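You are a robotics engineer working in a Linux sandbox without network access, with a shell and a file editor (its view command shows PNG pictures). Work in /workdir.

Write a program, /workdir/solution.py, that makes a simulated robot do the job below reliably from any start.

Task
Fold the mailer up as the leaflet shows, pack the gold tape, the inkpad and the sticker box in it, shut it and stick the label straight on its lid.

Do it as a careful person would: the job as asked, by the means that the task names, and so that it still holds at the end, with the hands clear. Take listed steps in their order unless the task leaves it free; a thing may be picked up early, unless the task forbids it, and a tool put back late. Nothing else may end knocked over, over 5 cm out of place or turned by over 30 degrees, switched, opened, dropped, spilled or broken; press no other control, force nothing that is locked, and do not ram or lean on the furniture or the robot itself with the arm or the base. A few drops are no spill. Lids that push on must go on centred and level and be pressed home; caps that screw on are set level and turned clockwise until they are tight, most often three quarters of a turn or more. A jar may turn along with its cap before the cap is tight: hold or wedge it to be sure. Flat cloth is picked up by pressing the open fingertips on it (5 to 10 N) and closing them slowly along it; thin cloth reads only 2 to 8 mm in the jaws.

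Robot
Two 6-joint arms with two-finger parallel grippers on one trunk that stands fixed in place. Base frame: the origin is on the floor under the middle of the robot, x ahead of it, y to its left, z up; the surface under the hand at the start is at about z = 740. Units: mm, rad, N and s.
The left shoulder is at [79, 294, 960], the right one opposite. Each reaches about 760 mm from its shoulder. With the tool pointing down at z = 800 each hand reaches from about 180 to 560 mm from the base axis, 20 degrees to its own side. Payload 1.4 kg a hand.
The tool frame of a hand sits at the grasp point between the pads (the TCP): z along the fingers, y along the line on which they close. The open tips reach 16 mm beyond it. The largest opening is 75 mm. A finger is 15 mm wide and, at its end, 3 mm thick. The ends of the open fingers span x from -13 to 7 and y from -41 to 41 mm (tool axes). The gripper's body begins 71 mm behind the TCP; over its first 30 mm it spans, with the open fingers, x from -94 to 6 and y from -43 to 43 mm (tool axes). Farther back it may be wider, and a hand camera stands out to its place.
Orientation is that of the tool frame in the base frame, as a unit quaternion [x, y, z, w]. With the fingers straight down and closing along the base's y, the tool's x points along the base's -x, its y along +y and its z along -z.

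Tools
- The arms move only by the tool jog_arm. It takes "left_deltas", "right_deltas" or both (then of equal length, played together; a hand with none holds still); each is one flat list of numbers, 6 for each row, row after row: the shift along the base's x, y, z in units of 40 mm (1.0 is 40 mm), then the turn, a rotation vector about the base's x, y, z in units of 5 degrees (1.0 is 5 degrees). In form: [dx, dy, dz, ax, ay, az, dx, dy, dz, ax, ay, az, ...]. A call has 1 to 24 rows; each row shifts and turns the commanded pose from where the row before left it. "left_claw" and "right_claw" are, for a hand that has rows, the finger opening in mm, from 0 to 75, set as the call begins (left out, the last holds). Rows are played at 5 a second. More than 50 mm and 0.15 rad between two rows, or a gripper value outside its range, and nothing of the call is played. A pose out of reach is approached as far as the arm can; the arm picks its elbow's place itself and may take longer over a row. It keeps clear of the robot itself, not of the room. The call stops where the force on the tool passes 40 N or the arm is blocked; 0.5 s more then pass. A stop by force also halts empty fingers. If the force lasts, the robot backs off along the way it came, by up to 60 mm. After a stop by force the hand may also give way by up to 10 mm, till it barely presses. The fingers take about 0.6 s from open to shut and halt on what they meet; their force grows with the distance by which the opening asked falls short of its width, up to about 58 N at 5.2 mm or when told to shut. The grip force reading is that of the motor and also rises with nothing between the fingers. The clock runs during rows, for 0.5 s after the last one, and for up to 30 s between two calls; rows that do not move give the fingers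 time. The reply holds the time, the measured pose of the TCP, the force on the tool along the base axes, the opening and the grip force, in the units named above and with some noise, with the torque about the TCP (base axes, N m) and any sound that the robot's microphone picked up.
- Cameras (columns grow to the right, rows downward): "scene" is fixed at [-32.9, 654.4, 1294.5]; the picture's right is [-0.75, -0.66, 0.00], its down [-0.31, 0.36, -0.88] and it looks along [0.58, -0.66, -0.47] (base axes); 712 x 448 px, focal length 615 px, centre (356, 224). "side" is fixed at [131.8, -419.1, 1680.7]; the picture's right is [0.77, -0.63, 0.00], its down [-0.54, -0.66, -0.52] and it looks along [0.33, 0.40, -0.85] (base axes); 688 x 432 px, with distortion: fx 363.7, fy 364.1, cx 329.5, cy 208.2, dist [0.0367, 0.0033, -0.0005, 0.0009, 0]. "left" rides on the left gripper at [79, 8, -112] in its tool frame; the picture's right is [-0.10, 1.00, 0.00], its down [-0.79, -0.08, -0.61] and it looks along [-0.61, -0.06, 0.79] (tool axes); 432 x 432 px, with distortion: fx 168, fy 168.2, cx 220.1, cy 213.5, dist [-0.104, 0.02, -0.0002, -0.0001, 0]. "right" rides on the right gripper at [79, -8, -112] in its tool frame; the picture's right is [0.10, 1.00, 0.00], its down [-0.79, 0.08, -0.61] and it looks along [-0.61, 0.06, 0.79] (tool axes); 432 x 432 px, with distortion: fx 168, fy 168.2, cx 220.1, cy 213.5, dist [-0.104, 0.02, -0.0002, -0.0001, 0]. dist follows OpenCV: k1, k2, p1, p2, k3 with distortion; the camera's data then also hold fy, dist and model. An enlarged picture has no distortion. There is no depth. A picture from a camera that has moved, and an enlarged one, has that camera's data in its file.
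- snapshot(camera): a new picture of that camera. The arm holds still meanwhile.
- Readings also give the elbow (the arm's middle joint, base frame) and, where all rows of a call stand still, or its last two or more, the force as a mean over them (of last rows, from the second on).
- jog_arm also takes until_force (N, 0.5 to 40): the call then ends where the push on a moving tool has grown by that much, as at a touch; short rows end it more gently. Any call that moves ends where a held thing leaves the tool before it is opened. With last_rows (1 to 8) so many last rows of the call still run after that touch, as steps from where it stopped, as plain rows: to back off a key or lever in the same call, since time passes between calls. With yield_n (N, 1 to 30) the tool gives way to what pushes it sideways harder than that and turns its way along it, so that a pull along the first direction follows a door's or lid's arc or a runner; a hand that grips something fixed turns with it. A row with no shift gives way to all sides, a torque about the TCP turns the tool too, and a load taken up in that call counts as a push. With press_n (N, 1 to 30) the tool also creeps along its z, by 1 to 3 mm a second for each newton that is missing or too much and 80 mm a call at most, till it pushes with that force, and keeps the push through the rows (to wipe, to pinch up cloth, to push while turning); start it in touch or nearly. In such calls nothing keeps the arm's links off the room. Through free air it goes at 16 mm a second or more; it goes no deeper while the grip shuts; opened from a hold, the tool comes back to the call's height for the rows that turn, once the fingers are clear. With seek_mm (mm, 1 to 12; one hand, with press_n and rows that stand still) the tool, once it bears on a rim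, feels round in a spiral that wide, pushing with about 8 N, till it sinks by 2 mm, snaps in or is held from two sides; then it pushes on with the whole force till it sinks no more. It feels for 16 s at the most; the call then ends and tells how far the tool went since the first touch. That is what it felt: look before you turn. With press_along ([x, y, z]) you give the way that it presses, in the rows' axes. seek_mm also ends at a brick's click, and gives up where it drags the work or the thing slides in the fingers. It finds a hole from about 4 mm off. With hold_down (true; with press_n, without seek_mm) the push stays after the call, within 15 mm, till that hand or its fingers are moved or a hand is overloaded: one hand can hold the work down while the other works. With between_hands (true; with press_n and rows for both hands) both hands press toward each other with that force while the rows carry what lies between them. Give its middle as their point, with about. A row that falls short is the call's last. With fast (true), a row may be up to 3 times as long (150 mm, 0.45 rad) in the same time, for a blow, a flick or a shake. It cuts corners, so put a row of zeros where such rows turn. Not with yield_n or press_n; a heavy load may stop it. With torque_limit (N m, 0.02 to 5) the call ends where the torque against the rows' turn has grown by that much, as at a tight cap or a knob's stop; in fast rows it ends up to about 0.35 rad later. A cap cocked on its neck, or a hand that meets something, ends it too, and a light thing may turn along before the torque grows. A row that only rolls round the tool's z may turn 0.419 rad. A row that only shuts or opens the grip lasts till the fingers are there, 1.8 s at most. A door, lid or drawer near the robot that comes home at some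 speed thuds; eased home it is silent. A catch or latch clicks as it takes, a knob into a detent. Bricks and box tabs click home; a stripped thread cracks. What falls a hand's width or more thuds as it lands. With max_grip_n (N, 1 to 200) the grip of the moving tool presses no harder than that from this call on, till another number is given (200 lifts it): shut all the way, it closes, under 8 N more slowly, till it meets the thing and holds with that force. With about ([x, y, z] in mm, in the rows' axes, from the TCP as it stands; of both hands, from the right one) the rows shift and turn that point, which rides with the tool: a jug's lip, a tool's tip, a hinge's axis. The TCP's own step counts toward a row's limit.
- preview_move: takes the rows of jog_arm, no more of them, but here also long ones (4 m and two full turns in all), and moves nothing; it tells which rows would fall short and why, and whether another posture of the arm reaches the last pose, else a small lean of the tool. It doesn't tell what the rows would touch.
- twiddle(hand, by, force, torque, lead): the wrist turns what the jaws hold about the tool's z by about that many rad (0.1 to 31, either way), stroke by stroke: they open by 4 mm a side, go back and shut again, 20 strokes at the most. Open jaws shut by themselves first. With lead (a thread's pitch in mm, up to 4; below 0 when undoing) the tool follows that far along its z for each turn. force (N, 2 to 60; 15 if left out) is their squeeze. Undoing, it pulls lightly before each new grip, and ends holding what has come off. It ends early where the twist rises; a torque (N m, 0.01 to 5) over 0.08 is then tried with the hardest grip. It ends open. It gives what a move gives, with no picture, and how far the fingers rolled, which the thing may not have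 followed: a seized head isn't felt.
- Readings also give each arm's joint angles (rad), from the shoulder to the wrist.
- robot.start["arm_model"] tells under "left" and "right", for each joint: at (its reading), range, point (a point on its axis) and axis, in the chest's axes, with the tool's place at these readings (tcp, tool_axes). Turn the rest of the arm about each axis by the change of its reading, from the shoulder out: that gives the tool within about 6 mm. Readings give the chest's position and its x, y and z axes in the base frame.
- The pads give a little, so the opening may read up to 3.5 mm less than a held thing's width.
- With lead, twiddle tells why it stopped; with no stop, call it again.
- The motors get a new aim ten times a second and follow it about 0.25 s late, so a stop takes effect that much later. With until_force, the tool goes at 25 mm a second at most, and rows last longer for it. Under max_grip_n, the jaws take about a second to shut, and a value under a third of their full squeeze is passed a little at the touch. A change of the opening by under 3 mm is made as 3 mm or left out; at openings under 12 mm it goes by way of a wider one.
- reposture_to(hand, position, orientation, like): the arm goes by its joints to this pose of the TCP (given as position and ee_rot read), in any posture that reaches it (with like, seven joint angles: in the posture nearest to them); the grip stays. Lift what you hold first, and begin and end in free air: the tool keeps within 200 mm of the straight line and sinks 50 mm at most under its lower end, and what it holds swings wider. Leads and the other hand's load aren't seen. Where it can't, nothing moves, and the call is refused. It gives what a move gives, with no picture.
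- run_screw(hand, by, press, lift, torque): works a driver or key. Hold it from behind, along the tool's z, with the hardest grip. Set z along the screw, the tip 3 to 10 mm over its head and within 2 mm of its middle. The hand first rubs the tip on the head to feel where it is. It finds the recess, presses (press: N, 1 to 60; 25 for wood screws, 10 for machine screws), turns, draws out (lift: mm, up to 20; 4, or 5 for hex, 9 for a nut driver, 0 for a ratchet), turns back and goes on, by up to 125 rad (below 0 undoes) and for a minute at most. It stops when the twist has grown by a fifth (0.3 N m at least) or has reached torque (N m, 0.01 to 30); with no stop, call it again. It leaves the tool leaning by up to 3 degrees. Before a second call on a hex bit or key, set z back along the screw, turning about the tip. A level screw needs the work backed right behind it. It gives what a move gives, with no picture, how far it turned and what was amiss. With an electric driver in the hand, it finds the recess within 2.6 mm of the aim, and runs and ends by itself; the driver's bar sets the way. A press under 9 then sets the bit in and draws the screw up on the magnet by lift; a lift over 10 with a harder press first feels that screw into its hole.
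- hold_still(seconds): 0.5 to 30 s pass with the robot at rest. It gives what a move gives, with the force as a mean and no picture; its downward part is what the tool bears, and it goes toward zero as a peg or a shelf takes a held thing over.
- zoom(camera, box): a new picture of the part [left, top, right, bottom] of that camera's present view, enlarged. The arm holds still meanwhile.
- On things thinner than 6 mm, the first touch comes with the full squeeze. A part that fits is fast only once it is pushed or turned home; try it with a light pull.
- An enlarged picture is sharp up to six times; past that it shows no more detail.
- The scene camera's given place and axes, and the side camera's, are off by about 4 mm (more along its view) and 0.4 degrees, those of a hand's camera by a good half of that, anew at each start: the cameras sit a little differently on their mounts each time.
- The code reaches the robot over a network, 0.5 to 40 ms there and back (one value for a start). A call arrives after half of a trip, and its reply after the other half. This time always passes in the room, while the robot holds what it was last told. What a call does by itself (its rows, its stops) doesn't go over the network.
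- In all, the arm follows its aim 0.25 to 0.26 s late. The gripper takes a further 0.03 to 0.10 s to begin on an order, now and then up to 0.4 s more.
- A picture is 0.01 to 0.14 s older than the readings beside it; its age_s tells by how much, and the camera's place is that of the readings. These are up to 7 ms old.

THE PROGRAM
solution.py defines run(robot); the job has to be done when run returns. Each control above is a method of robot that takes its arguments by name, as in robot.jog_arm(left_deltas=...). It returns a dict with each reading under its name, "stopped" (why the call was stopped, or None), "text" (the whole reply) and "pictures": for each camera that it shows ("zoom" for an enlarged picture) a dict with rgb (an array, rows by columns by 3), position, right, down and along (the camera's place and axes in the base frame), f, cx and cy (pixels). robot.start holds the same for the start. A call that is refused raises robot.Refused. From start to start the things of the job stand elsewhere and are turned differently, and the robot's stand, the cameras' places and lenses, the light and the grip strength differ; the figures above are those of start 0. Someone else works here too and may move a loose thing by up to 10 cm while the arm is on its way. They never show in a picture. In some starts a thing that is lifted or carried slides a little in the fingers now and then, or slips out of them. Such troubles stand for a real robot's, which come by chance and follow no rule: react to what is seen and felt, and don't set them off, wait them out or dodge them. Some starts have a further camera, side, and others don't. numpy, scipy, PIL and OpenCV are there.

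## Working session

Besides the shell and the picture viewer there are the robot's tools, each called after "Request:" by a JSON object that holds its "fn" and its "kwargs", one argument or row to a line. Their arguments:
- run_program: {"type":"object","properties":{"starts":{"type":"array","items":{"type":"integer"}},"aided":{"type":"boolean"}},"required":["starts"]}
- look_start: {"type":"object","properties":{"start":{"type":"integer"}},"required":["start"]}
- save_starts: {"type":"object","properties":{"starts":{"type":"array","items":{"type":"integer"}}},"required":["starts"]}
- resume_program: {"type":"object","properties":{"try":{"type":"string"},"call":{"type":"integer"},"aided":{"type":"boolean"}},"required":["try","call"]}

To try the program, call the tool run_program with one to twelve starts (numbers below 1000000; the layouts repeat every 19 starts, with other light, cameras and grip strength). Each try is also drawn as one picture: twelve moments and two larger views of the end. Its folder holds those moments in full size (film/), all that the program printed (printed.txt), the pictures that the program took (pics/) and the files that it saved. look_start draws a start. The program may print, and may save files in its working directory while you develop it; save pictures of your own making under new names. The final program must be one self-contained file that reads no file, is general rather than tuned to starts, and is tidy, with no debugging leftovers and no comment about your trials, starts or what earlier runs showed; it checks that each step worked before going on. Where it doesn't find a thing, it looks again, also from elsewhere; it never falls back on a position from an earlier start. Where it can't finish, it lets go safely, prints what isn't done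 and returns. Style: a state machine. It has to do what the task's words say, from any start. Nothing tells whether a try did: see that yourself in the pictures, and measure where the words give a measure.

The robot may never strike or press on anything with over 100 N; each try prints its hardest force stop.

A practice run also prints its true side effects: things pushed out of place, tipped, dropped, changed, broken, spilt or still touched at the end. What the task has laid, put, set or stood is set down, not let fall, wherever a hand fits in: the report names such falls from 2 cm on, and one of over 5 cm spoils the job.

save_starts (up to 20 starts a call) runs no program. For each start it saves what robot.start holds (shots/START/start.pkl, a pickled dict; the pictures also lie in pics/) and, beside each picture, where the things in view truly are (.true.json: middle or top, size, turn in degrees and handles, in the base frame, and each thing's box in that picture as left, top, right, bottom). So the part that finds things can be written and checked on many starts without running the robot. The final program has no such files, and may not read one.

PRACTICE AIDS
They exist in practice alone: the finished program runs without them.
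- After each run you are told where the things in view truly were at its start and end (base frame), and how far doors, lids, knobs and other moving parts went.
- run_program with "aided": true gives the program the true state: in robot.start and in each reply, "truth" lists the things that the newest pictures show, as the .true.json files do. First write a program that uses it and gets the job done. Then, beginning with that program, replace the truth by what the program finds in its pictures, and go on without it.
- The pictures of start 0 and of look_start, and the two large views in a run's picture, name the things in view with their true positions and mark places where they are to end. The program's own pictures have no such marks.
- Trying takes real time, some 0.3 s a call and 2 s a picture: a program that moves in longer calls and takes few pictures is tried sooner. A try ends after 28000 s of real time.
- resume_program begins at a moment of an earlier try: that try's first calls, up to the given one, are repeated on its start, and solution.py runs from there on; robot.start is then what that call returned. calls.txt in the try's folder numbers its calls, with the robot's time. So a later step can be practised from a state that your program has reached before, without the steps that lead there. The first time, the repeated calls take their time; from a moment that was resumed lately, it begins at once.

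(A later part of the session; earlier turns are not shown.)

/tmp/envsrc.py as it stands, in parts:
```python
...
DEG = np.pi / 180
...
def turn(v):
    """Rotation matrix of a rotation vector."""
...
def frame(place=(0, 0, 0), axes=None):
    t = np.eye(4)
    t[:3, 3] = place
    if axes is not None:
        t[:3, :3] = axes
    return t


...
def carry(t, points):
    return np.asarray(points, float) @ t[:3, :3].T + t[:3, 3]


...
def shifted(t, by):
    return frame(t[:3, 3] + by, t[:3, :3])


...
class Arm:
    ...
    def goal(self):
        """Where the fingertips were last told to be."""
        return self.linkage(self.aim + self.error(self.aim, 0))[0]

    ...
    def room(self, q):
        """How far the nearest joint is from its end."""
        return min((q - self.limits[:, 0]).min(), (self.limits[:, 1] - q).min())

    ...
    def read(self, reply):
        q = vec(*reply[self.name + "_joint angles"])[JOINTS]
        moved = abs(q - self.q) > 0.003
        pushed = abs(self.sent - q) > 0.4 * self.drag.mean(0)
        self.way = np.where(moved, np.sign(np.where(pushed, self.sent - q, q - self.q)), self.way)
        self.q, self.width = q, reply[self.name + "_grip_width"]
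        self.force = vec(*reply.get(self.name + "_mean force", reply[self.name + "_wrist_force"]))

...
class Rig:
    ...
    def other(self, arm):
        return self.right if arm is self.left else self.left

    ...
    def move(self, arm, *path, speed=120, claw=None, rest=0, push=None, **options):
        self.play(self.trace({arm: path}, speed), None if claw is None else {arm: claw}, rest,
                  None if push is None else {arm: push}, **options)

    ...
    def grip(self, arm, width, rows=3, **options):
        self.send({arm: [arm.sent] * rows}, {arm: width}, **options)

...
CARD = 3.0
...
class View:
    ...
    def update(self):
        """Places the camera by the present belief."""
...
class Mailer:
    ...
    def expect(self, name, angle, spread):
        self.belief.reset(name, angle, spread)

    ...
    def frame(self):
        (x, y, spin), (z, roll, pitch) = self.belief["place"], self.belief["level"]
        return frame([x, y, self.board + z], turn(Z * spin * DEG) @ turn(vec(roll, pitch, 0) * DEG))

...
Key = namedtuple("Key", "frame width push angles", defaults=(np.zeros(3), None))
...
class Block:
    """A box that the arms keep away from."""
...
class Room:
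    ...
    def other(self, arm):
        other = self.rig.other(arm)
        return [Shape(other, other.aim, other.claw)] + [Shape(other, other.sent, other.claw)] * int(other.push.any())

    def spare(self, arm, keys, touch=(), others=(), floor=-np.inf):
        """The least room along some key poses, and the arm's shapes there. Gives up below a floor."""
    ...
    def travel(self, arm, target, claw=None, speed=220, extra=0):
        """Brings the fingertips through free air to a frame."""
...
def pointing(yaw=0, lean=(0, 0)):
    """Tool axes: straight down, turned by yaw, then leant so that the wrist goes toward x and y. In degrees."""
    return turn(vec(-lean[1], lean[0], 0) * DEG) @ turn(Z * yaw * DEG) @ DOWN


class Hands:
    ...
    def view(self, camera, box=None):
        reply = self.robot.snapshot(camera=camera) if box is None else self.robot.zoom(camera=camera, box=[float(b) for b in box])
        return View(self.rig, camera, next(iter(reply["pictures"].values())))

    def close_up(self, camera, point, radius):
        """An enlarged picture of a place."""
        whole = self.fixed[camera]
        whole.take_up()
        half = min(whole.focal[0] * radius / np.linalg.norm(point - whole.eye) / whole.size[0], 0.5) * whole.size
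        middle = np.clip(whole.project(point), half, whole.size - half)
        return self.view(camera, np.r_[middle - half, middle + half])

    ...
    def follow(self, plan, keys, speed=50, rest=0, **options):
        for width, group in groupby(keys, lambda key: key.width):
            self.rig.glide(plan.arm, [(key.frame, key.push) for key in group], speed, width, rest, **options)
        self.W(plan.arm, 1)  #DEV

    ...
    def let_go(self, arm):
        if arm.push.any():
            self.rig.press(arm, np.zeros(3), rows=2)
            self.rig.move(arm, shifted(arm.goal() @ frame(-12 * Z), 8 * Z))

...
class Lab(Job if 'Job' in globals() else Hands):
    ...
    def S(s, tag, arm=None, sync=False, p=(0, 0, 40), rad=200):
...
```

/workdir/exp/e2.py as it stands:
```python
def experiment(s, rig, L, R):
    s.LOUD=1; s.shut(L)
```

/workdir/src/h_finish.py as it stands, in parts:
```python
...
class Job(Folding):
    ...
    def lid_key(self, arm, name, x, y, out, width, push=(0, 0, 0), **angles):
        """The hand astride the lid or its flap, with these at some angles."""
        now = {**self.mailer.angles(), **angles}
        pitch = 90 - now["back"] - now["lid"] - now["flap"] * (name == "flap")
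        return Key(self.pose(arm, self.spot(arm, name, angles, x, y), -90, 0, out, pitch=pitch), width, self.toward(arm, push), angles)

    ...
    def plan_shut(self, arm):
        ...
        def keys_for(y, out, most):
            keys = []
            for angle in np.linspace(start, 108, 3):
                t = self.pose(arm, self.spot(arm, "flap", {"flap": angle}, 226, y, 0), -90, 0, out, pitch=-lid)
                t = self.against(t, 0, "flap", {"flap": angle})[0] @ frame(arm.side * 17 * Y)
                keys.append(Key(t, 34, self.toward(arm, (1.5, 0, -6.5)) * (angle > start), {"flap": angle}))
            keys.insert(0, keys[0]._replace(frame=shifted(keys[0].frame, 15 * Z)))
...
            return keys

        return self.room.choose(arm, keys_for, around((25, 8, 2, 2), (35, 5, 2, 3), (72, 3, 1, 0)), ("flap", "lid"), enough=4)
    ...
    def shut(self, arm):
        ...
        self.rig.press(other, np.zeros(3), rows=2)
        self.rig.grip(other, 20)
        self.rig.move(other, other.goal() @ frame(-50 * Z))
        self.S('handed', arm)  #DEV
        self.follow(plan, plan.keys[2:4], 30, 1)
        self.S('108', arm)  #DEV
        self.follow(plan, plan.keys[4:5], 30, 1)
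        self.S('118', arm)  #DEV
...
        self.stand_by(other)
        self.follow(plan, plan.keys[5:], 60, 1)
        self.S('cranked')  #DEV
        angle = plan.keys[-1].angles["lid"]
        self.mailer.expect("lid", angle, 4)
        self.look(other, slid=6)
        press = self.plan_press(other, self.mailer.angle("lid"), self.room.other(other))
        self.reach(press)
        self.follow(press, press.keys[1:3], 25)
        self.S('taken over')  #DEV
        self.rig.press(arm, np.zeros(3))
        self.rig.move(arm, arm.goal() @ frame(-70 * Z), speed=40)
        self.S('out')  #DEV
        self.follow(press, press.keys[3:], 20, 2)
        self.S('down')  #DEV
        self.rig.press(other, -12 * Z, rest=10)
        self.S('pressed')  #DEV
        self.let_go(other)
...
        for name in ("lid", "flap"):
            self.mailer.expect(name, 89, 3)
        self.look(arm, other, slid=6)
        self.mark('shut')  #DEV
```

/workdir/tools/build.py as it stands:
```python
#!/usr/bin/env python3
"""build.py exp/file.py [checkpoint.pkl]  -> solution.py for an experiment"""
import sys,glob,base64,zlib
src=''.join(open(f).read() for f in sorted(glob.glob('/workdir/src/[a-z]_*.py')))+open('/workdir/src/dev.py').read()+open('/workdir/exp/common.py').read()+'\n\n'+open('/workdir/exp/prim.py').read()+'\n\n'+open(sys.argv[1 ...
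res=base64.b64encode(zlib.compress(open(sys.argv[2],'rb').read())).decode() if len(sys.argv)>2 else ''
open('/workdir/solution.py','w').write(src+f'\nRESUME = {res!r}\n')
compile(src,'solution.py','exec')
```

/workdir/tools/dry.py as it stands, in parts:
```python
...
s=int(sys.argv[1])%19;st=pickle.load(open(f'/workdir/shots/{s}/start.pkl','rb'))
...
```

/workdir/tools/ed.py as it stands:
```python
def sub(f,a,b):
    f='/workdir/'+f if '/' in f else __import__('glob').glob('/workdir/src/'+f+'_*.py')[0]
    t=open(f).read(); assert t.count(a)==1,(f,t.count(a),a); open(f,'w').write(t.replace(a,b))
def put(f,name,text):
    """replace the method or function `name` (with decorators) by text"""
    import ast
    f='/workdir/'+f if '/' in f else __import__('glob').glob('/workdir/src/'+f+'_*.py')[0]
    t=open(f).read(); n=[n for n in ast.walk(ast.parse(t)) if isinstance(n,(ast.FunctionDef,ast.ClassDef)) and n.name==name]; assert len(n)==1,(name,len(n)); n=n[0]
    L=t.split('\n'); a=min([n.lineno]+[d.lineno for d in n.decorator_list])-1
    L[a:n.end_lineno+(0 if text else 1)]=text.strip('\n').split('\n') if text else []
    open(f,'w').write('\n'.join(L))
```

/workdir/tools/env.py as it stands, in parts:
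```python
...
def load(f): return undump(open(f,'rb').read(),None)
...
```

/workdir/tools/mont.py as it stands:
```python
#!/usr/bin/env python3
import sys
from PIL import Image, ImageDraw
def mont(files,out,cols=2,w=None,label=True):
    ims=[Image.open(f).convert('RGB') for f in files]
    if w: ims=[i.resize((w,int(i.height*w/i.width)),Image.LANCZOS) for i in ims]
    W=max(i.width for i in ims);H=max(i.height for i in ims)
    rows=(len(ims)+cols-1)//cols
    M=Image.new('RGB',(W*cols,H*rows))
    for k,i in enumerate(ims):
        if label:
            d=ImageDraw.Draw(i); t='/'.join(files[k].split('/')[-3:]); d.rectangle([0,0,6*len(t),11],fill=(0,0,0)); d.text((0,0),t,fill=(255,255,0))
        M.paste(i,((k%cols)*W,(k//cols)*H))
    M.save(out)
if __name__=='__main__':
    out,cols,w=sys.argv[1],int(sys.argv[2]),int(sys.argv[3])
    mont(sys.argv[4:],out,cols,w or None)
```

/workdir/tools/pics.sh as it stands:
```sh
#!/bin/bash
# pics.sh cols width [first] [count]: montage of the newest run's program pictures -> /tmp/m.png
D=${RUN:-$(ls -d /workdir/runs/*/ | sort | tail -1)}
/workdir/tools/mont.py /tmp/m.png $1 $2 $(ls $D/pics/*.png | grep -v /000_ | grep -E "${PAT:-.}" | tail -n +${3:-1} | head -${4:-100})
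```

View /tmp/m.png

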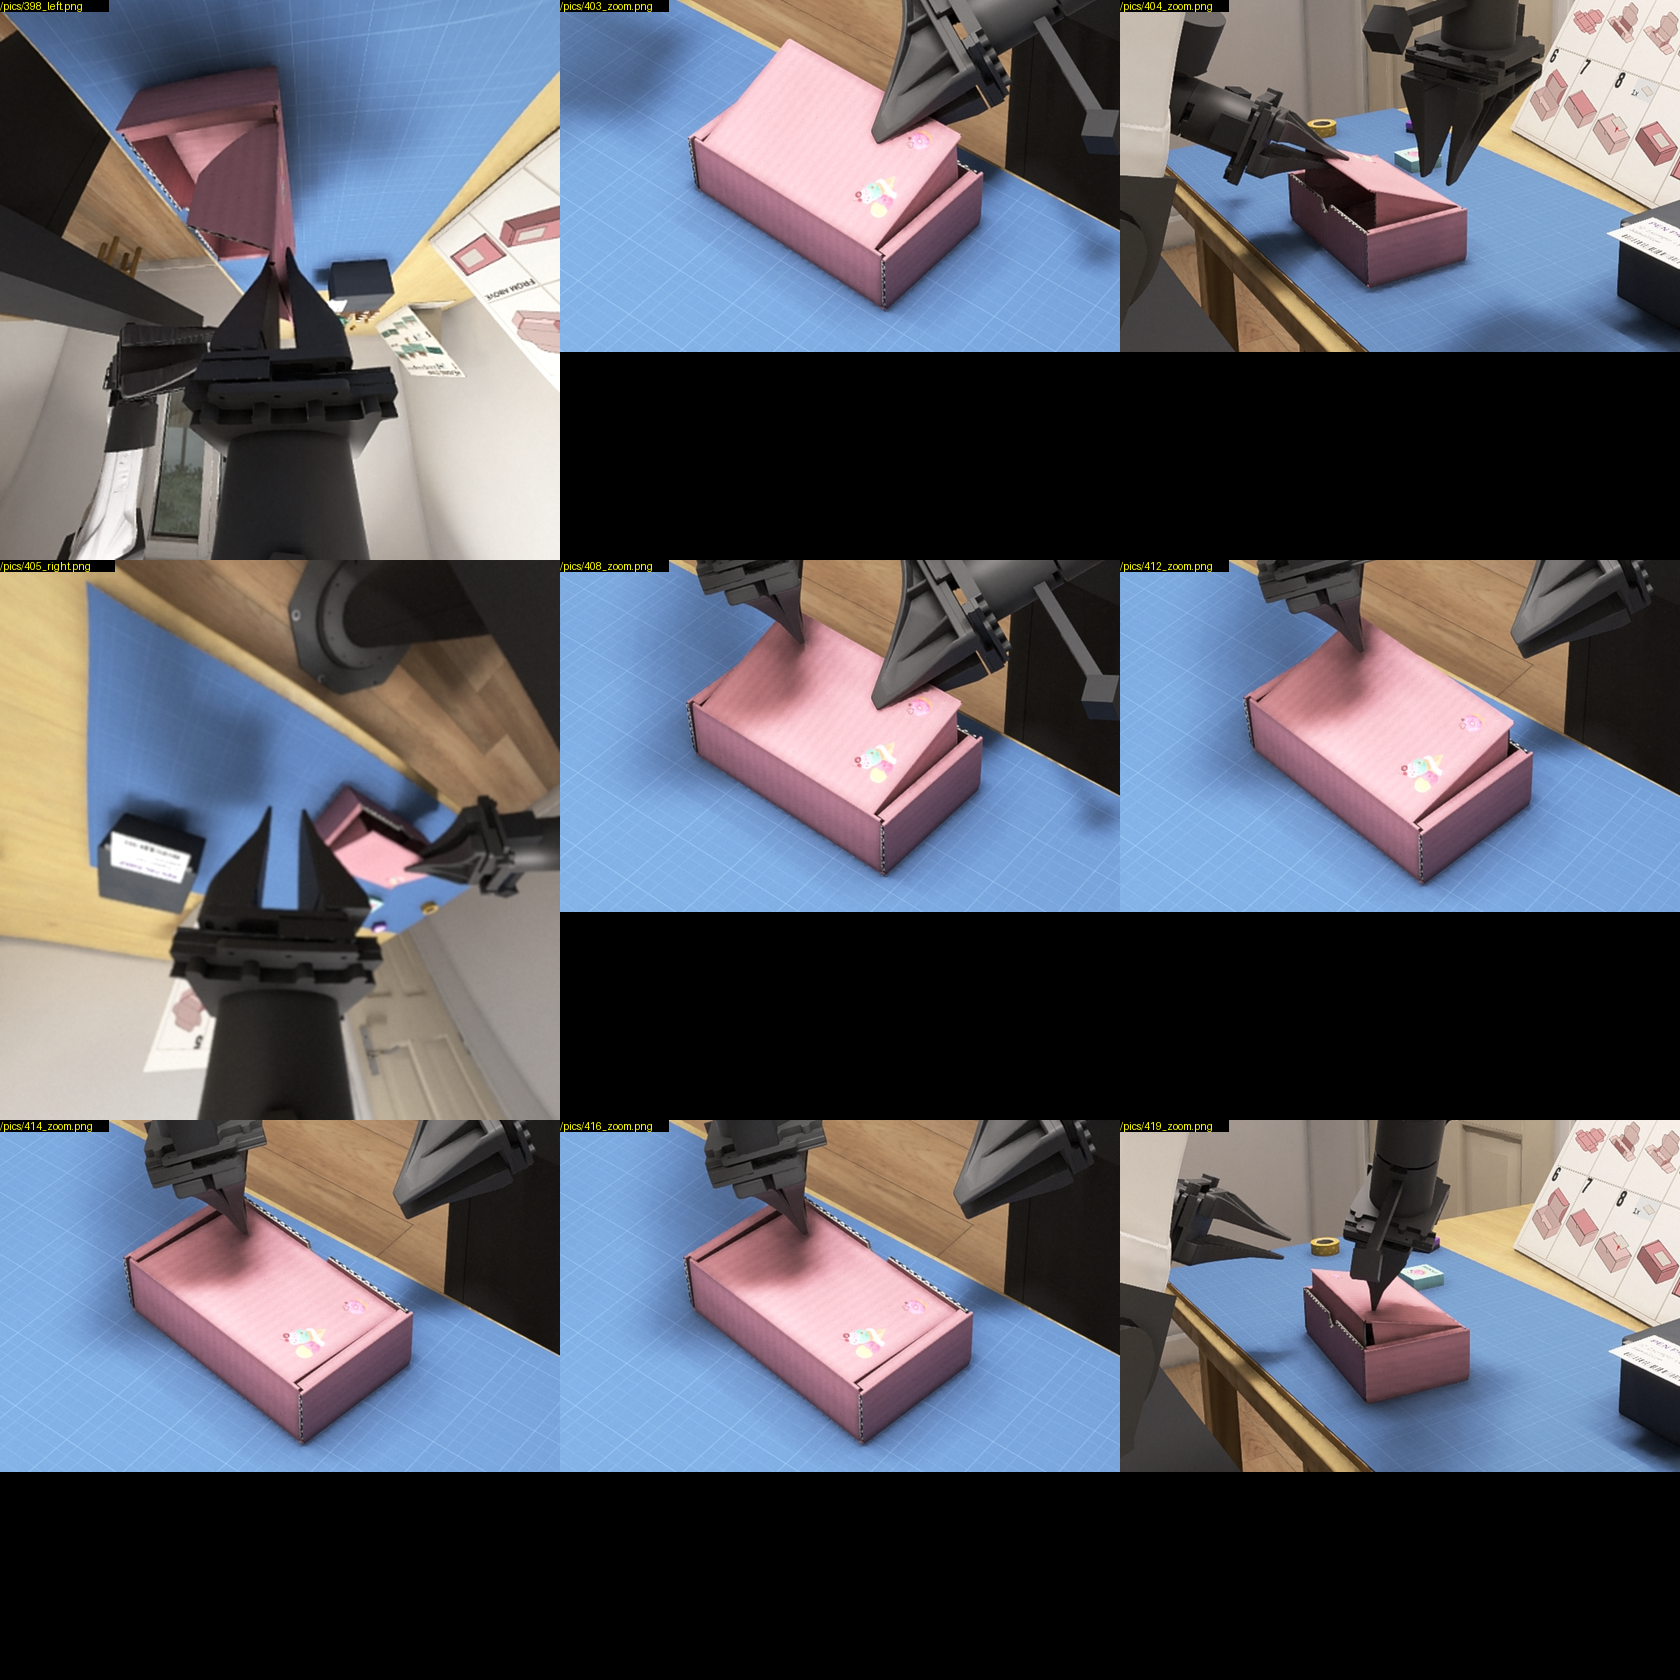

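```bash
cd /workdir; python3 - <<'E'
exec(open('/workdir/tools/ed.py').read())
sub('h','''            for width, depth, angle in ((26, 11, 118), (22, 16, 130), (15, 22, 150), (0, 26, 170)):
                key = self.lid_key(arm, "lid", 202 - depth, y, out, width, (0.5, 0, -6), flap=angle)
                keys.append(key._replace(frame=key.frame @ frame(-arm.side * max(width - 3, 3) / 2 * Y)))
            return keys + [self.lid_key(arm, "lid", 176, y, out, 0, (0, 0, -4), flap=170, lid=angle) for angle in np.linspace(lid + 5, most, 5)]
''','''            for angle in (lid, *np.linspace(lid + 6, most, 5)):
                x, push = (191, (0.5, 0, -6)) if angle == lid else (186, (0, 0, -4))
                key = self.lid_key(arm, "lid", x, y, out, 26, push, flap=125, lid=angle)
                keys.append(key._replace(frame=key.frame @ frame(-arm.side * (26 - CARD) / 2 * Y)))
            return keys
''')
sub('h','''        self.follow(plan, plan.keys[5:6], 25, 1)
        self.S('130', arm)  #DEV
        self.follow(plan, plan.keys[6:8], 25, 1)
        self.S('pinched', arm)  #DEV
        self.mailer.expect("flap", 170, 1)
''','''        self.mailer.expect("flap", 125, 6)
''')
sub('h','plan.keys[8:], 60, 1)\n        self.S(\'cranked\')','plan.keys[5:], 60, 1)\n        self.S(\'cranked\')')
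sub('h','''        self.rig.grip(arm, arm.width + 10)
''','')
sub('h','''        self.let_go(other)
        for name in ("lid", "flap"):''','''        self.let_go(other)
        self.rig.move(other, shifted(other.goal(), 60 * Z))
        for name in ("lid", "flap"):''')
E
tools/build.py exp/e2.py runs/077_start3/ck_twist.pkl && tools/dry.py 3 | tail -20
```

```text
plan plan_shut l [25,30,69] room 6 card 9
plan stand_by r [-50,200,140,-25] room 33 joints 0
plan plan_press r [45,-45,25] room 15 card 3
dry done 42 s; cpu 1
```

Request:
{"fn": "resume_program", "kwargs": {
  "try": "077_start3",
  "call": 332,
  "aided": true
}}

```text
start 3: the program ran to its end; ended at 591 s after 33 calls; force stops 0; side effects: none; picture: runs/080_start3/film.png
truly, at the start (base frame, mm): mailer middle [411.0, 23.0, 753.0], turned -89.0 degrees; gold tape middle [512.0, 368.0, 760.0], turned -58.0 degrees; mailer inside top [415.0, 23.0, 755.0], turned -89.0 degrees; inkpad middle [635.0, 299.0, 760.0], turned -61.0 degrees; sticker box middle [556.0, 181.0, 760.0], turned 89.0 degrees; label middle [520.0, -266.0, 827.0], turned -89.0 degrees; mailer right front ear middle [337.0, -88.0, 753.0], turned to -0.0 degrees (shut 90.0, open 0.0); mailer front wall middle [334.0, 21.0, 753.0], turned to 0.0 degrees (shut 90.0, open 0.0); mailer right outer wall middle [413.0, -94.0, 753.0], turned to 0.0 degrees (shut 90.0, open 0.0); mailer right wall top middle [413.0, -123.0, 753.0], turned to -0.0 degrees (shut 90.0, open 0.0); mailer right inner wall middle [414.0, -151.0, 753.0], turned to -0.0 degrees (shut 90.0, open 0.0); mailer left front ear middle [334.0, 131.0, 753.0], turned to -0.0 degrees (shut 90.0, open 0.0); mailer right back ear middle [488.0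, -86.0, 753.0], turned to 0.0 degrees (shut 90.0, open 0.0); mailer back wall middle [488.0, 24.0, 753.0], turned to -0.0 degrees (shut 90.0, open 0.0); blue project board middle [484.0, 24.0, 746.0], turned -89.0 degrees; mailer left outer wall middle [409.0, 139.0, 753.0], turned to 0.0 degrees (shut 90.0, open 0.0)
truly, at the end (base frame, mm): mailer middle [410.0, 24.0, 753.0], turned -93.0 degrees; gold tape middle [512.0, 368.0, 760.0], turned -58.0 degrees; inkpad middle [635.0, 299.0, 760.0], turned -61.0 degrees; sticker box middle [556.0, 181.0, 760.0], turned 89.0 degrees; label middle [520.0, -266.0, 827.0], turned -89.0 degrees; mailer right wall top middle [405.0, -64.0, 804.0], turned to 91.4 degrees (shut 90.0, open 0.0); mailer front wall middle [358.0, 27.0, 779.0], turned to 89.3 degrees (shut 90.0, open 0.0); mailer tuck flap middle [361.0, 26.0, 778.0], turned to 88.1 degrees (shut 90.0, open 0.0); mailer left wall top middle [415.0, 112.0, 805.0], turned to 85.1 degrees (shut 90.0, open 0.0); mailer lid middle [410.0, 24.0, 802.0], turned to 91.4 degrees (shut 90.0, open 0.0); mailer right lid wing middle [406.0, -55.0, 784.0], turned to 90.6 degrees (shut 90.0, open 0.0); mailer right inner wall middle [405.0, -60.0, 780.0], turned to 87.8 degrees (shut 90.0, open 0.0); mailer right outer wall middle [405.0, -67.0, 779.0], turned to 89.4 degrees (shut 90.0, open 0.0); mailer left lid wing middle [415.0, 104.0, 784.0], turned to 88.8 degrees (shut 90.0, open 0.0); mailer left inner wall middle [414.0, 108.0, 780.0], turned to 94.1 degrees (shut 90.0, open 0.0); mailer left outer wall middle [415.0, 115.0, 779.0], turned to 89.5 degrees (shut 90.0, open 0.0)
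truly, parts that move: mailer right front ear turns from 90 (shut) to 0 (open) degrees: -0 at the start, -0 to -0 on the way, -0 at the end; mailer front wall turns from 90 (shut) to 0 (open) degrees: 0 at the start, 0 to 91.2 on the way, 89.3 at the end; mailer right outer wall turns from 90 (shut) to 0 (open) degrees: 0 at the start, 0 to 89.5 on the way, 89.4 at the end; mailer right wall top turns from 90 (shut) to 0 (open) degrees: -0 at the start, -0 to 91.5 on the way, 91.4 at the end; mailer right inner wall turns from 90 (shut) to 0 (open) degrees: -0 at the start, -0 to 87.8 on the way, 87.8 at the end; mailer left front ear turns from 90 (shut) to 0 (open) degrees: -0 at the start, -0 to 89.4 on the way, 89.4 at the end; mailer right back ear turns from 90 (shut) to 0 (open) degrees: 0 at the start, 0 to 0 on the way, 0 at the end; mailer back wall turns from 90 (shut) to 0 (open) degrees: -0 at the start, -0 to 91.2 on the way, 91.2 at the end
     l [44,25,162] miss [-2,0,-0] F [-2,0,4] w 35.6
#338 handed  [407,21,756,-1,3]
     l [36,28,143] miss [-8,3,-8] F [-2,-0,7] w 35.6
#340 108 flap=112 [407,21,753,-1,0]
     l [32,27,133] miss [-9,2,-8] F [-4,0,5] w 26.0
#342 118 flap=128 [407,21,753,-1,0]
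     l [-33,29,62] miss [-7,4,-15] F [-2,0,5] w 25.8
#347 cranked lid=74 [406,24,753,-1,0]
#349 saw 0.91  LFE=89(79) LW=88(84) LT=85(75) LI=94(88) RT=91(99) RI=88(93) at [406,24,-1] err [-1.1,0.1,0.4]
     r [-23,-45,74] miss [-0,-0,2] F [-0,-1,7] w 0.0
#352 taken over lid=77 flap=130 [406,24,753,-1,0]
#355 out back=91 lid=81 flap=97 [410,24,753,-3,0]
     r [-25,-45,53] miss [0,-0,-5] F [1,-0,6] w 0.0
#357 down lid=91 flap=88 [410,24,753,-3,0]
#359 pressed  [410,24,753,-3,0]
#365 saw 0.91  LT=85(75) LI=94(85) RT=91(103) at [410,24,-3] err [-0.3,1,-0.4]
CHECKPOINT shut 365 t 591.2
```

```bash
cd /workdir; cat > exp/e2.py <<'E'
def experiment(s, rig, L, R):
    s.LOUD=1
    lab = s.room.blocks['label'].frame
    s.close_up('scene', lab[:3,3], 110)
    s.close_up('scene', carry(s.room.blocks['leaflet'].frame, [-30,0,-20]), 260)
    s.close_up('side', lab[:3,3], 130)
    for p, ax in (((-110,0,30), pointing(0,(-25,0))), ((-130,0,-45), pointing(0,(-45,0)))):
        s.room.travel(R, lab @ frame(p, ax), 75)
        s.view('right'); s.close_up('right', lab[:3,3], 75)
        print([t for t in s.robot.truth if 'label' in t['name']])
E
tools/build.py exp/e2.py runs/080_start3/ck_shut.pkl && tools/dry.py 3 | tail -20
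```

```text
[{'name': 'label', 'centre': [520.0, -266.0, 827.0], 'size': [85.0, 56.0, 0.0], 'yaw': -89.0, 'tilt': 0, 'foot_top_z': [827.0, 828.0], 'box': [6, 251, 36, 263]}]
[{'name': 'label', 'centre': [520.0, -266.0, 827.0], 'size': [85.0, 56.0, 0.0], 'yaw': -89.0, 'tilt': 0, 'foot_top_z': [827.0, 828.0], 'box': [6, 251, 36, 263]}]
dry done 7 s; cpu 0
```

Request:
{"fn": "resume_program", "kwargs": {
  "try": "080_start3",
  "call": 365,
  "aided": true
}}

```text
start 3: the program ran to its end; ended at 599 s after 9 calls; force stops 0; side effects: none; picture: runs/081_start3/film.png
truly, at the start (base frame, mm): mailer middle [411.0, 23.0, 753.0], turned -89.0 degrees; gold tape middle [512.0, 368.0, 760.0], turned -58.0 degrees; mailer inside top [415.0, 23.0, 755.0], turned -89.0 degrees; inkpad middle [635.0, 299.0, 760.0], turned -61.0 degrees; sticker box middle [556.0, 181.0, 760.0], turned 89.0 degrees; label middle [520.0, -266.0, 827.0], turned -89.0 degrees; mailer right front ear middle [337.0, -88.0, 753.0], turned to -0.0 degrees (shut 90.0, open 0.0); mailer front wall middle [334.0, 21.0, 753.0], turned to 0.0 degrees (shut 90.0, open 0.0); mailer right outer wall middle [413.0, -94.0, 753.0], turned to 0.0 degrees (shut 90.0, open 0.0); mailer right wall top middle [413.0, -123.0, 753.0], turned to -0.0 degrees (shut 90.0, open 0.0); mailer right inner wall middle [414.0, -151.0, 753.0], turned to -0.0 degrees (shut 90.0, open 0.0); mailer left front ear middle [334.0, 131.0, 753.0], turned to -0.0 degrees (shut 90.0, open 0.0); mailer right back ear middle [488.0, -86.0, 753.0], turned to 0.0 degrees (shut 90.0, open 0.0); mailer back wall middle [488.0, 24.0, 753.0], turned to -0.0 degrees (shut 90.0, open 0.0); blue project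 board middle [484.0, 24.0, 746.0], turned -89.0 degrees; mailer left outer wall middle [409.0, 139.0, 753.0], turned to 0.0 degrees (shut 90.0, open 0.0)
truly, at the end (base frame, mm): mailer middle [410.0, 24.0, 753.0], turned -93.0 degrees; gold tape middle [512.0, 368.0, 760.0], turned -58.0 degrees; mailer inside top [414.0, 24.0, 755.0], turned -93.0 degrees; inkpad middle [635.0, 299.0, 760.0], turned -61.0 degrees; sticker box middle [556.0, 181.0, 760.0], turned 89.0 degrees; label middle [520.0, -266.0, 827.0], turned -89.0 degrees; mailer front wall middle [358.0, 27.0, 779.0], turned to 89.3 degrees (shut 90.0, open 0.0); mailer tuck flap middle [361.0, 26.0, 778.0], turned to 88.1 degrees (shut 90.0, open 0.0); mailer left wall top middle [415.0, 112.0, 805.0], turned to 85.1 degrees (shut 90.0, open 0.0); mailer left lid wing middle [415.0, 104.0, 784.0], turned to 88.8 degrees (shut 90.0, open 0.0); mailer left inner wall middle [414.0, 108.0, 780.0], turned to 94.1 degrees (shut 90.0, open 0.0); mailer left outer wall middle [415.0, 115.0, 779.0], turned to 89.5 degrees (shut 90.0, open 0.0); mailer lid middle [410.0, 24.0, 802.0], turned to 91.4 degrees (shut 90.0, open 0.0); mailer back wall middle [461.0, 21.0, 779.0], turned to 91.2 degrees (shut 90.0, open 0.0); mailer right wall top middle [405.0, -64.0, 804.0], turned to 91.4 degrees (shut 90.0, open 0.0); mailer right lid wing middle [406.0, -55.0, 784.0], turned to 90.6 degrees (shut 90.0, open 0.0)
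truly, parts that move: mailer right front ear turns from 90 (shut) to 0 (open) degrees: -0 at the start, -0 to -0 on the way, -0 at the end; mailer front wall turns from 90 (shut) to 0 (open) degrees: 0 at the start, 0 to 91.2 on the way, 89.3 at the end; mailer right outer wall turns from 90 (shut) to 0 (open) degrees: 0 at the start, 0 to 89.5 on the way, 89.4 at the end; mailer right wall top turns from 90 (shut) to 0 (open) degrees: -0 at the start, -0 to 91.5 on the way, 91.4 at the end; mailer right inner wall turns from 90 (shut) to 0 (open) degrees: -0 at the start, -0 to 87.8 on the way, 87.8 at the end; mailer left front ear turns from 90 (shut) to 0 (open) degrees: -0 at the start, -0 to 89.4 on the way, 89.4 at the end; mailer right back ear turns from 90 (shut) to 0 (open) degrees: 0 at the start, 0 to 0 on the way, 0 at the end; mailer back wall turns from 90 (shut) to 0 (open) degrees: -0 at the start, -0 to 91.2 on the way, 91.2 at the end
[{'name': 'label', 'centre': [520.0, -266.0, 827.0], 'size': [85.0, 56.0, 0.0], 'yaw': -89.0, 'tilt': 0, 'foot_top_z': [827.0, 828.0]}]
[{'name': 'label', 'centre': [520.0, -266.0, 827.0], 'size': [85.0, 56.0, 0.0], 'yaw': -89.0, 'tilt': 0, 'foot_top_z': [827.0, 828.0]}]
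```

```bash
cd /workdir; tools/pics.sh 3 600
```

```text
(no output)
```

View /tmp/m.png

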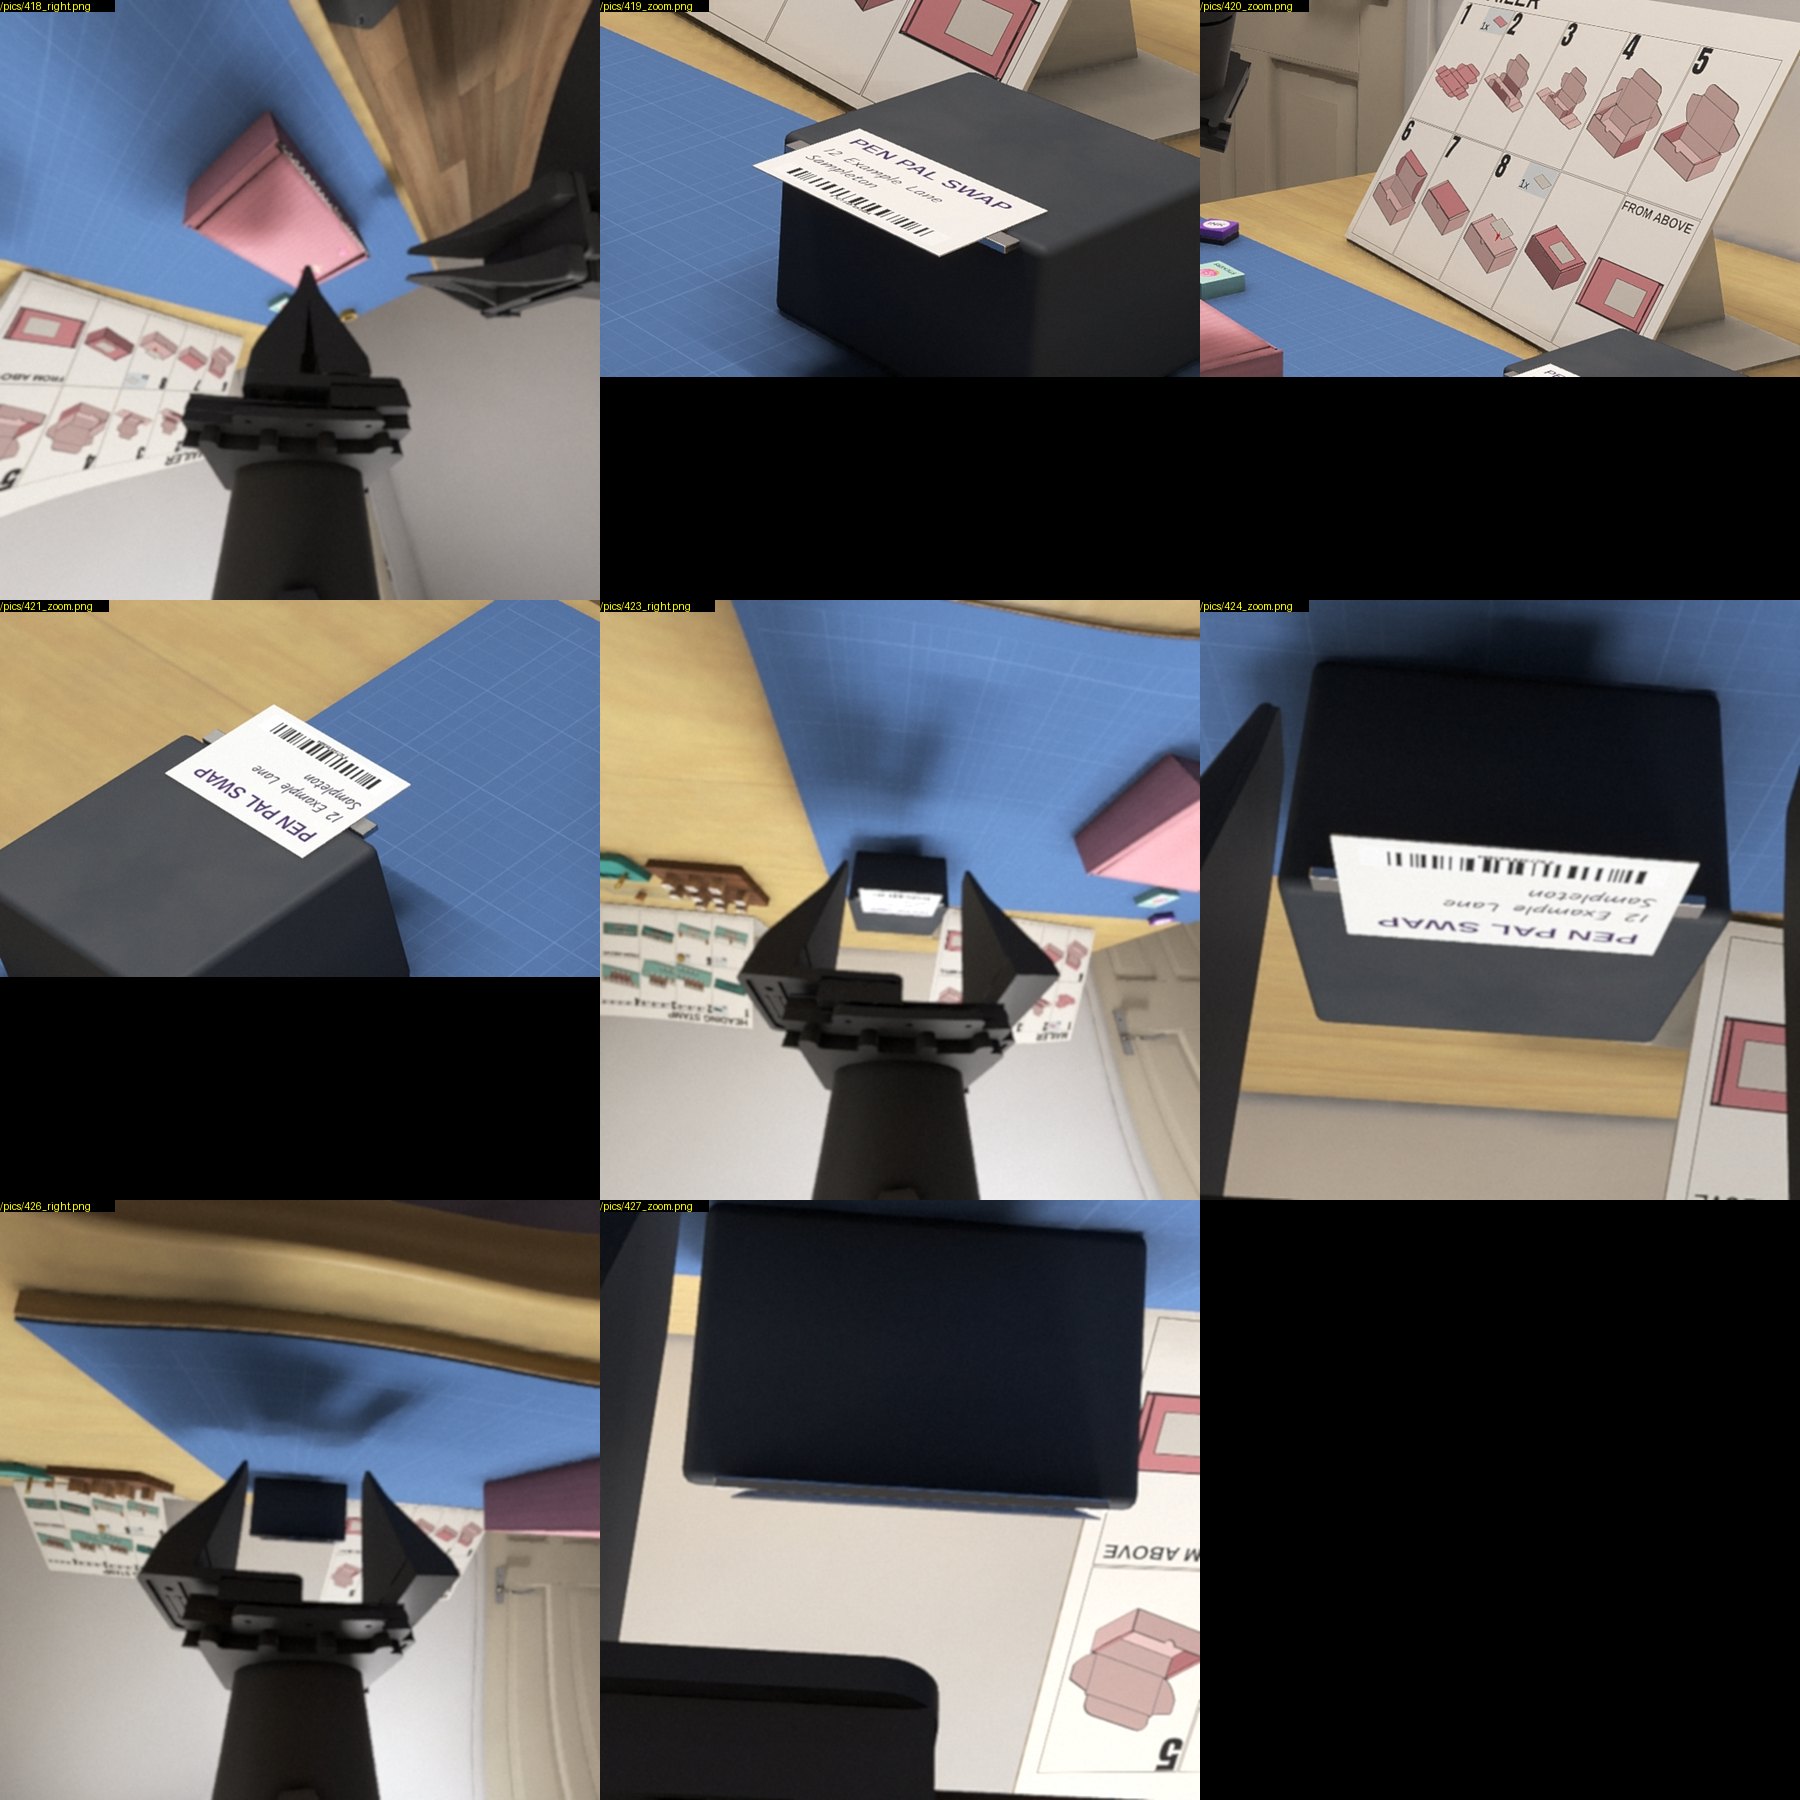

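```bash
cd /workdir; cat tools/env.py tools/dry.py tools/lay2.py; ls shots/3 shots/3/pics
```

```text
import glob,sys
_src=''.join(open(f).read() for f in sorted(glob.glob('/workdir/src/[a-z]_*.py')))+open('/workdir/src/dev.py').read()+open('/workdir/exp/common.py').read()
open('/tmp/envsrc.py','w').write(_src)
exec(compile(_src,'/tmp/envsrc.py','exec'),globals())
def load(f): return undump(open(f,'rb').read(),None)
def lastrun(): return sorted(glob.glob('/workdir/runs/*/'))[-1]
def tile(ims,cols,out='/tmp/m.png'):
    H=max(i.shape[0] for i in ims);W=max(i.shape[1] for i in ims);M=np.zeros((H*((len(ims)+cols-1)//cols),W*cols,3),'u1')
    for k,i in enumerate(ims):M[k//cols*H:k//cols*H+i.shape[0],k%cols*W:k%cols*W+i.shape[1]]=i
    cv2.imwrite(out,M)
#!/usr/bin/env python3
"""kinematic dry run of solution.py: dry.py LAYOUT [x y]  (uses the checkpoint built in, if any)"""
import sys,pickle,glob,json,os,time,numpy as np
G={'__name__':'sol'};exec(compile(open('/workdir/solution.py').read(),'solution.py','exec'),G)
s=int(sys.argv[1])%19;st=pickle.load(open(f'/workdir/shots/{s}/start.pkl','rb'))
T={}
for f in glob.glob(f'/workdir/shots/{s}/pics/*.true.json'):
    d=json.load(open(f))
    for t in (d if isinstance(d,list) else d['things']): T[t['name']]=t
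if len(sys.argv)>2: T['mailer']['centre'][:2]=map(float,sys.argv[2:4]);T['mailer']['yaw']=-90
st['truth']=[t for n,t in T.items() if not n.startswith('mailer ')]
class Fake:
    start=st;Refused=RuntimeError
    def snapshot(s,camera,box=None): return {'pictures':{camera:st['pictures'][camera]}}
    zoom=snapshot
    def reposture_to(s,**k): return {"text":"time"}
    def hold_still(s,seconds): tm[0]+=seconds; return {"text":"time"}
tm=[0]
def send(self,orders,claws=None,**o):
    self.clicks+=1;tm[0]+=max(map(len,orders.values()))*.2+.5
    for a,r in orders.items():
        S=G['Shape'];o=self.other(a);O=[S(o,o.sent,o.claw),S(o,o.aim,o.claw)]
        d=np.array([[min(x.distance(y.skin),y.distance(x.skin)) for y in O] for x in [S(a,q,a.claw) for q in r[::2]]])
        if d.min()<int(os.environ.get('NEAR',14)): print('    near other',a.name,d.min(0).round(),'row',d.min(1).argmin()*2,'of',len(r))
        a.sent=r[-1];a.q=a.aim.copy();a.force=np.zeros(3)
        if claws and a in claws:a.claw=claws[a];a.width=max(a.claw,2)
G['Rig'].hear=lambda s,r:r;G['Rig'].send=send;G['Mailer'].match=lambda *a,**k:(99,100);G['dump']=lambda *a:0
G['Mailer'].merits=np.zeros(3);G['Mailer'].gauge=lambda s,v,h,a,b:(88,1);G['Mailer'].track=lambda *a,**k:1
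for n in('report','before','W','S','mark'): setattr(G['Lab'],n,lambda *a,**k:{})
G['View'].find_fingers=lambda s:True;G['DRY']=True
os.chdir('/tmp');t0=time.time()
G['run'](Fake());print('dry done',round(tm[0]),'s; cpu',round(time.time()-t0))
import json,glob,numpy as np
for s in range(19):
    T={}
    for f in glob.glob(f'shots/{s}/pics/*.true.json'):
        d=json.load(open(f))
        for t in (d if isinstance(d,list) else d['things']): T[t['name']]=t
    b=T.get('blue project board') or dict(centre=[0,0],yaw=-90);a=np.radians(b['yaw']+90);R=np.array([[np.cos(a),np.sin(a)],[-np.sin(a),np.cos(a)]])
    rel=lambda n:'%d,%d'%tuple(R@(np.array(T[n]['centre'][:2])-b['centre'][:2])) if n in T else None
    print(s,'B',[int(v) for v in b['centre'][:2]],int(b['yaw']+90),'M',rel('mailer'),int((T['mailer']['yaw']-b['yaw']+180)%360-180),'T',rel('gold tape'),'I',rel('inkpad'),'S',rel('sticker box'),'L',rel('label'),int(T['label']['yaw']-b['yaw']) if 'label' in T else None, [n for n in T if not n.startswith('mailer') and n not in('gold tape','inkpad','sticker box','label','blue project board')])
shots/3:
pics
start.pkl

shots/3/pics:
000_left.json
000_left.png
000_left.true.json
000_right.json
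000_right.png
000_right.true.json
000_scene.json
000_scene.png
000_scene.true.json
000_side.json
000_side.png
000_side.true.json
```

```bash
cd /workdir; python3 tools/lay2.py; cat >> tools/env.py <<'E'
def start_of(n):
    st=pickle.load(open(f'/workdir/shots/{n}/start.pkl','rb'));T={}
    for f in glob.glob(f'/workdir/shots/{n}/pics/*.true.json'):
        d=json.load(open(f))
        for t in (d if isinstance(d,list) else d['things']): T[t['name']]=t
    return st,T
fr = lambda t: frame(t['centre'], turn(Z * (t['yaw'] + 90) * DEG))
E
cat > /tmp/a.py <<'E'
exec(open('/workdir/tools/env.py').read())
s=load('/workdir/runs/080_start3/ck_shut.pkl');R=s.right
print(R.limits.T)
for p in [(365,-316),(415,-165),(420,-300),(470,-400),(520,-266),(530,-200),(573,-340)]:
    lab=frame([*p,827])
    s.room.blocks.update(feeder=Block(lab @ frame([62, 0, -38]), (118, 120, 75), 3),board=Block(lab@frame([-30,290,-81]),(370,800,12),3),table=Block(lab@frame([120,290,-107]),(700,1600,40),3)); s.room.blocks.pop('label',0);s.room.blocks.pop('leaflet',0)
    print(p)
    for yaw in (-90,90):
      for dip in (5,15,25,35):
        row=[]
        for out in range(-60,91,15):
            ax=turn((dip-90)*DEG*Y)@pointing(R.side*yaw,(0,R.side*out))
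            t=lab@frame([-16,0,0],ax)
            r,_=s.room.spare(R,[Key(t,16)],())
            row.append('   .' if r<-99 else '%3d%s'%(r,s.room.tight[0][:1]))
        if set(row)!={'   .'}: print('  ',yaw,dip,' '.join(row))
E
python3 /tmp/a.py
```

```text
0 B [516, 10] 1 M -43,-60 5 T 112,364 I 158,226 S 158,156 L 30,-289 0 []
1 B [0, 0] 0 M 554,4 155 T 442,327 I 641,362 S 535,409 L 552,-266 4 []
2 B [0, 0] 0 M 472,7 -149 T 533,352 I 352,238 S 523,244 L 426,-300 -1 ['label feeder', 'letter b peg', 'letter o peg', 'letter e peg', 'letter v peg', 'letter m peg', 'letter peg holder', 'letter c peg']
3 B [484, 24] 1 M -73,0 0 T 33,343 I 155,272 S 74,155 L 30,-290 0 []
4 B [335, -25] 1 M -73,0 0 T 184,214 I 92,329 S 150,312 L 30,-289 0 []
5 B [0, 0] 0 M 455,77 1 T 689,394 I 517,363 S 715,229 L 563,-212 1 []
6 B [0, 0] 0 M 429,58 0 T 530,298 I 439,300 S 507,403 L 531,-233 0 []
7 B [434, -60] -2 M -62,-47 -11 T 88,238 I 153,331 S 45,381 L 31,-289 0 []
8 B [388, 129] 0 M -73,-1 0 T 152,347 I 24,365 S 154,182 L 32,-290 0 ['label feeder']
9 B [336, 11] -2 M 16,-72 84 T 169,178 I -90,286 S 169,290 L 29,-290 0 []
10 B [386, 51] -2 M 21,55 -92 T -29,248 I 177,328 S 115,380 L 31,-290 0 []
11 B [396, -8] 3 M -73,0 0 T -42,359 I 178,261 S 103,365 L 32,-289 0 []
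12 B [355, 77] -3 M -57,6 13 T 148,367 I 48,280 S -22,286 L 31,-289 0 []
13 B [543, 30] 1 M -73,0 0 T 191,125 I 42,289 S -32,330 L 29,-290 0 []
14 B [0, 0] 0 M 430,93 1 T 555,457 I 437,343 S 598,255 L 539,-195 1 []
15 B [391, 71] 0 M -73,1 0 T 80,223 I 5,219 S 156,335 L 30,-290 0 []
16 B [0, 0] 0 M 422,24 -1 T 677,126 I 628,344 S 613,201 L 519,-269 -1 []
17 B [0, 0] 0 M 526,42 118 T 524,313 I 445,374 S 674,437 L 559,-169 2 ['letter b peg', 'letter o peg', 'letter m peg', 'letter e peg', 'label feeder', 'letter v peg']
18 B [0, 0] 0 M 431,55 -14 T 674,172 I 563,386 S 668,253 L 524,-233 0 []Traceback (most recent call last):
  File "/tmp/a.py", line 2, in <module>
    s=load('/workdir/runs/080_start3/ck_shut.pkl');R=s.right
                                                     ^^^^^^^
AttributeError: 'tuple' object has no attribute 'right'
```

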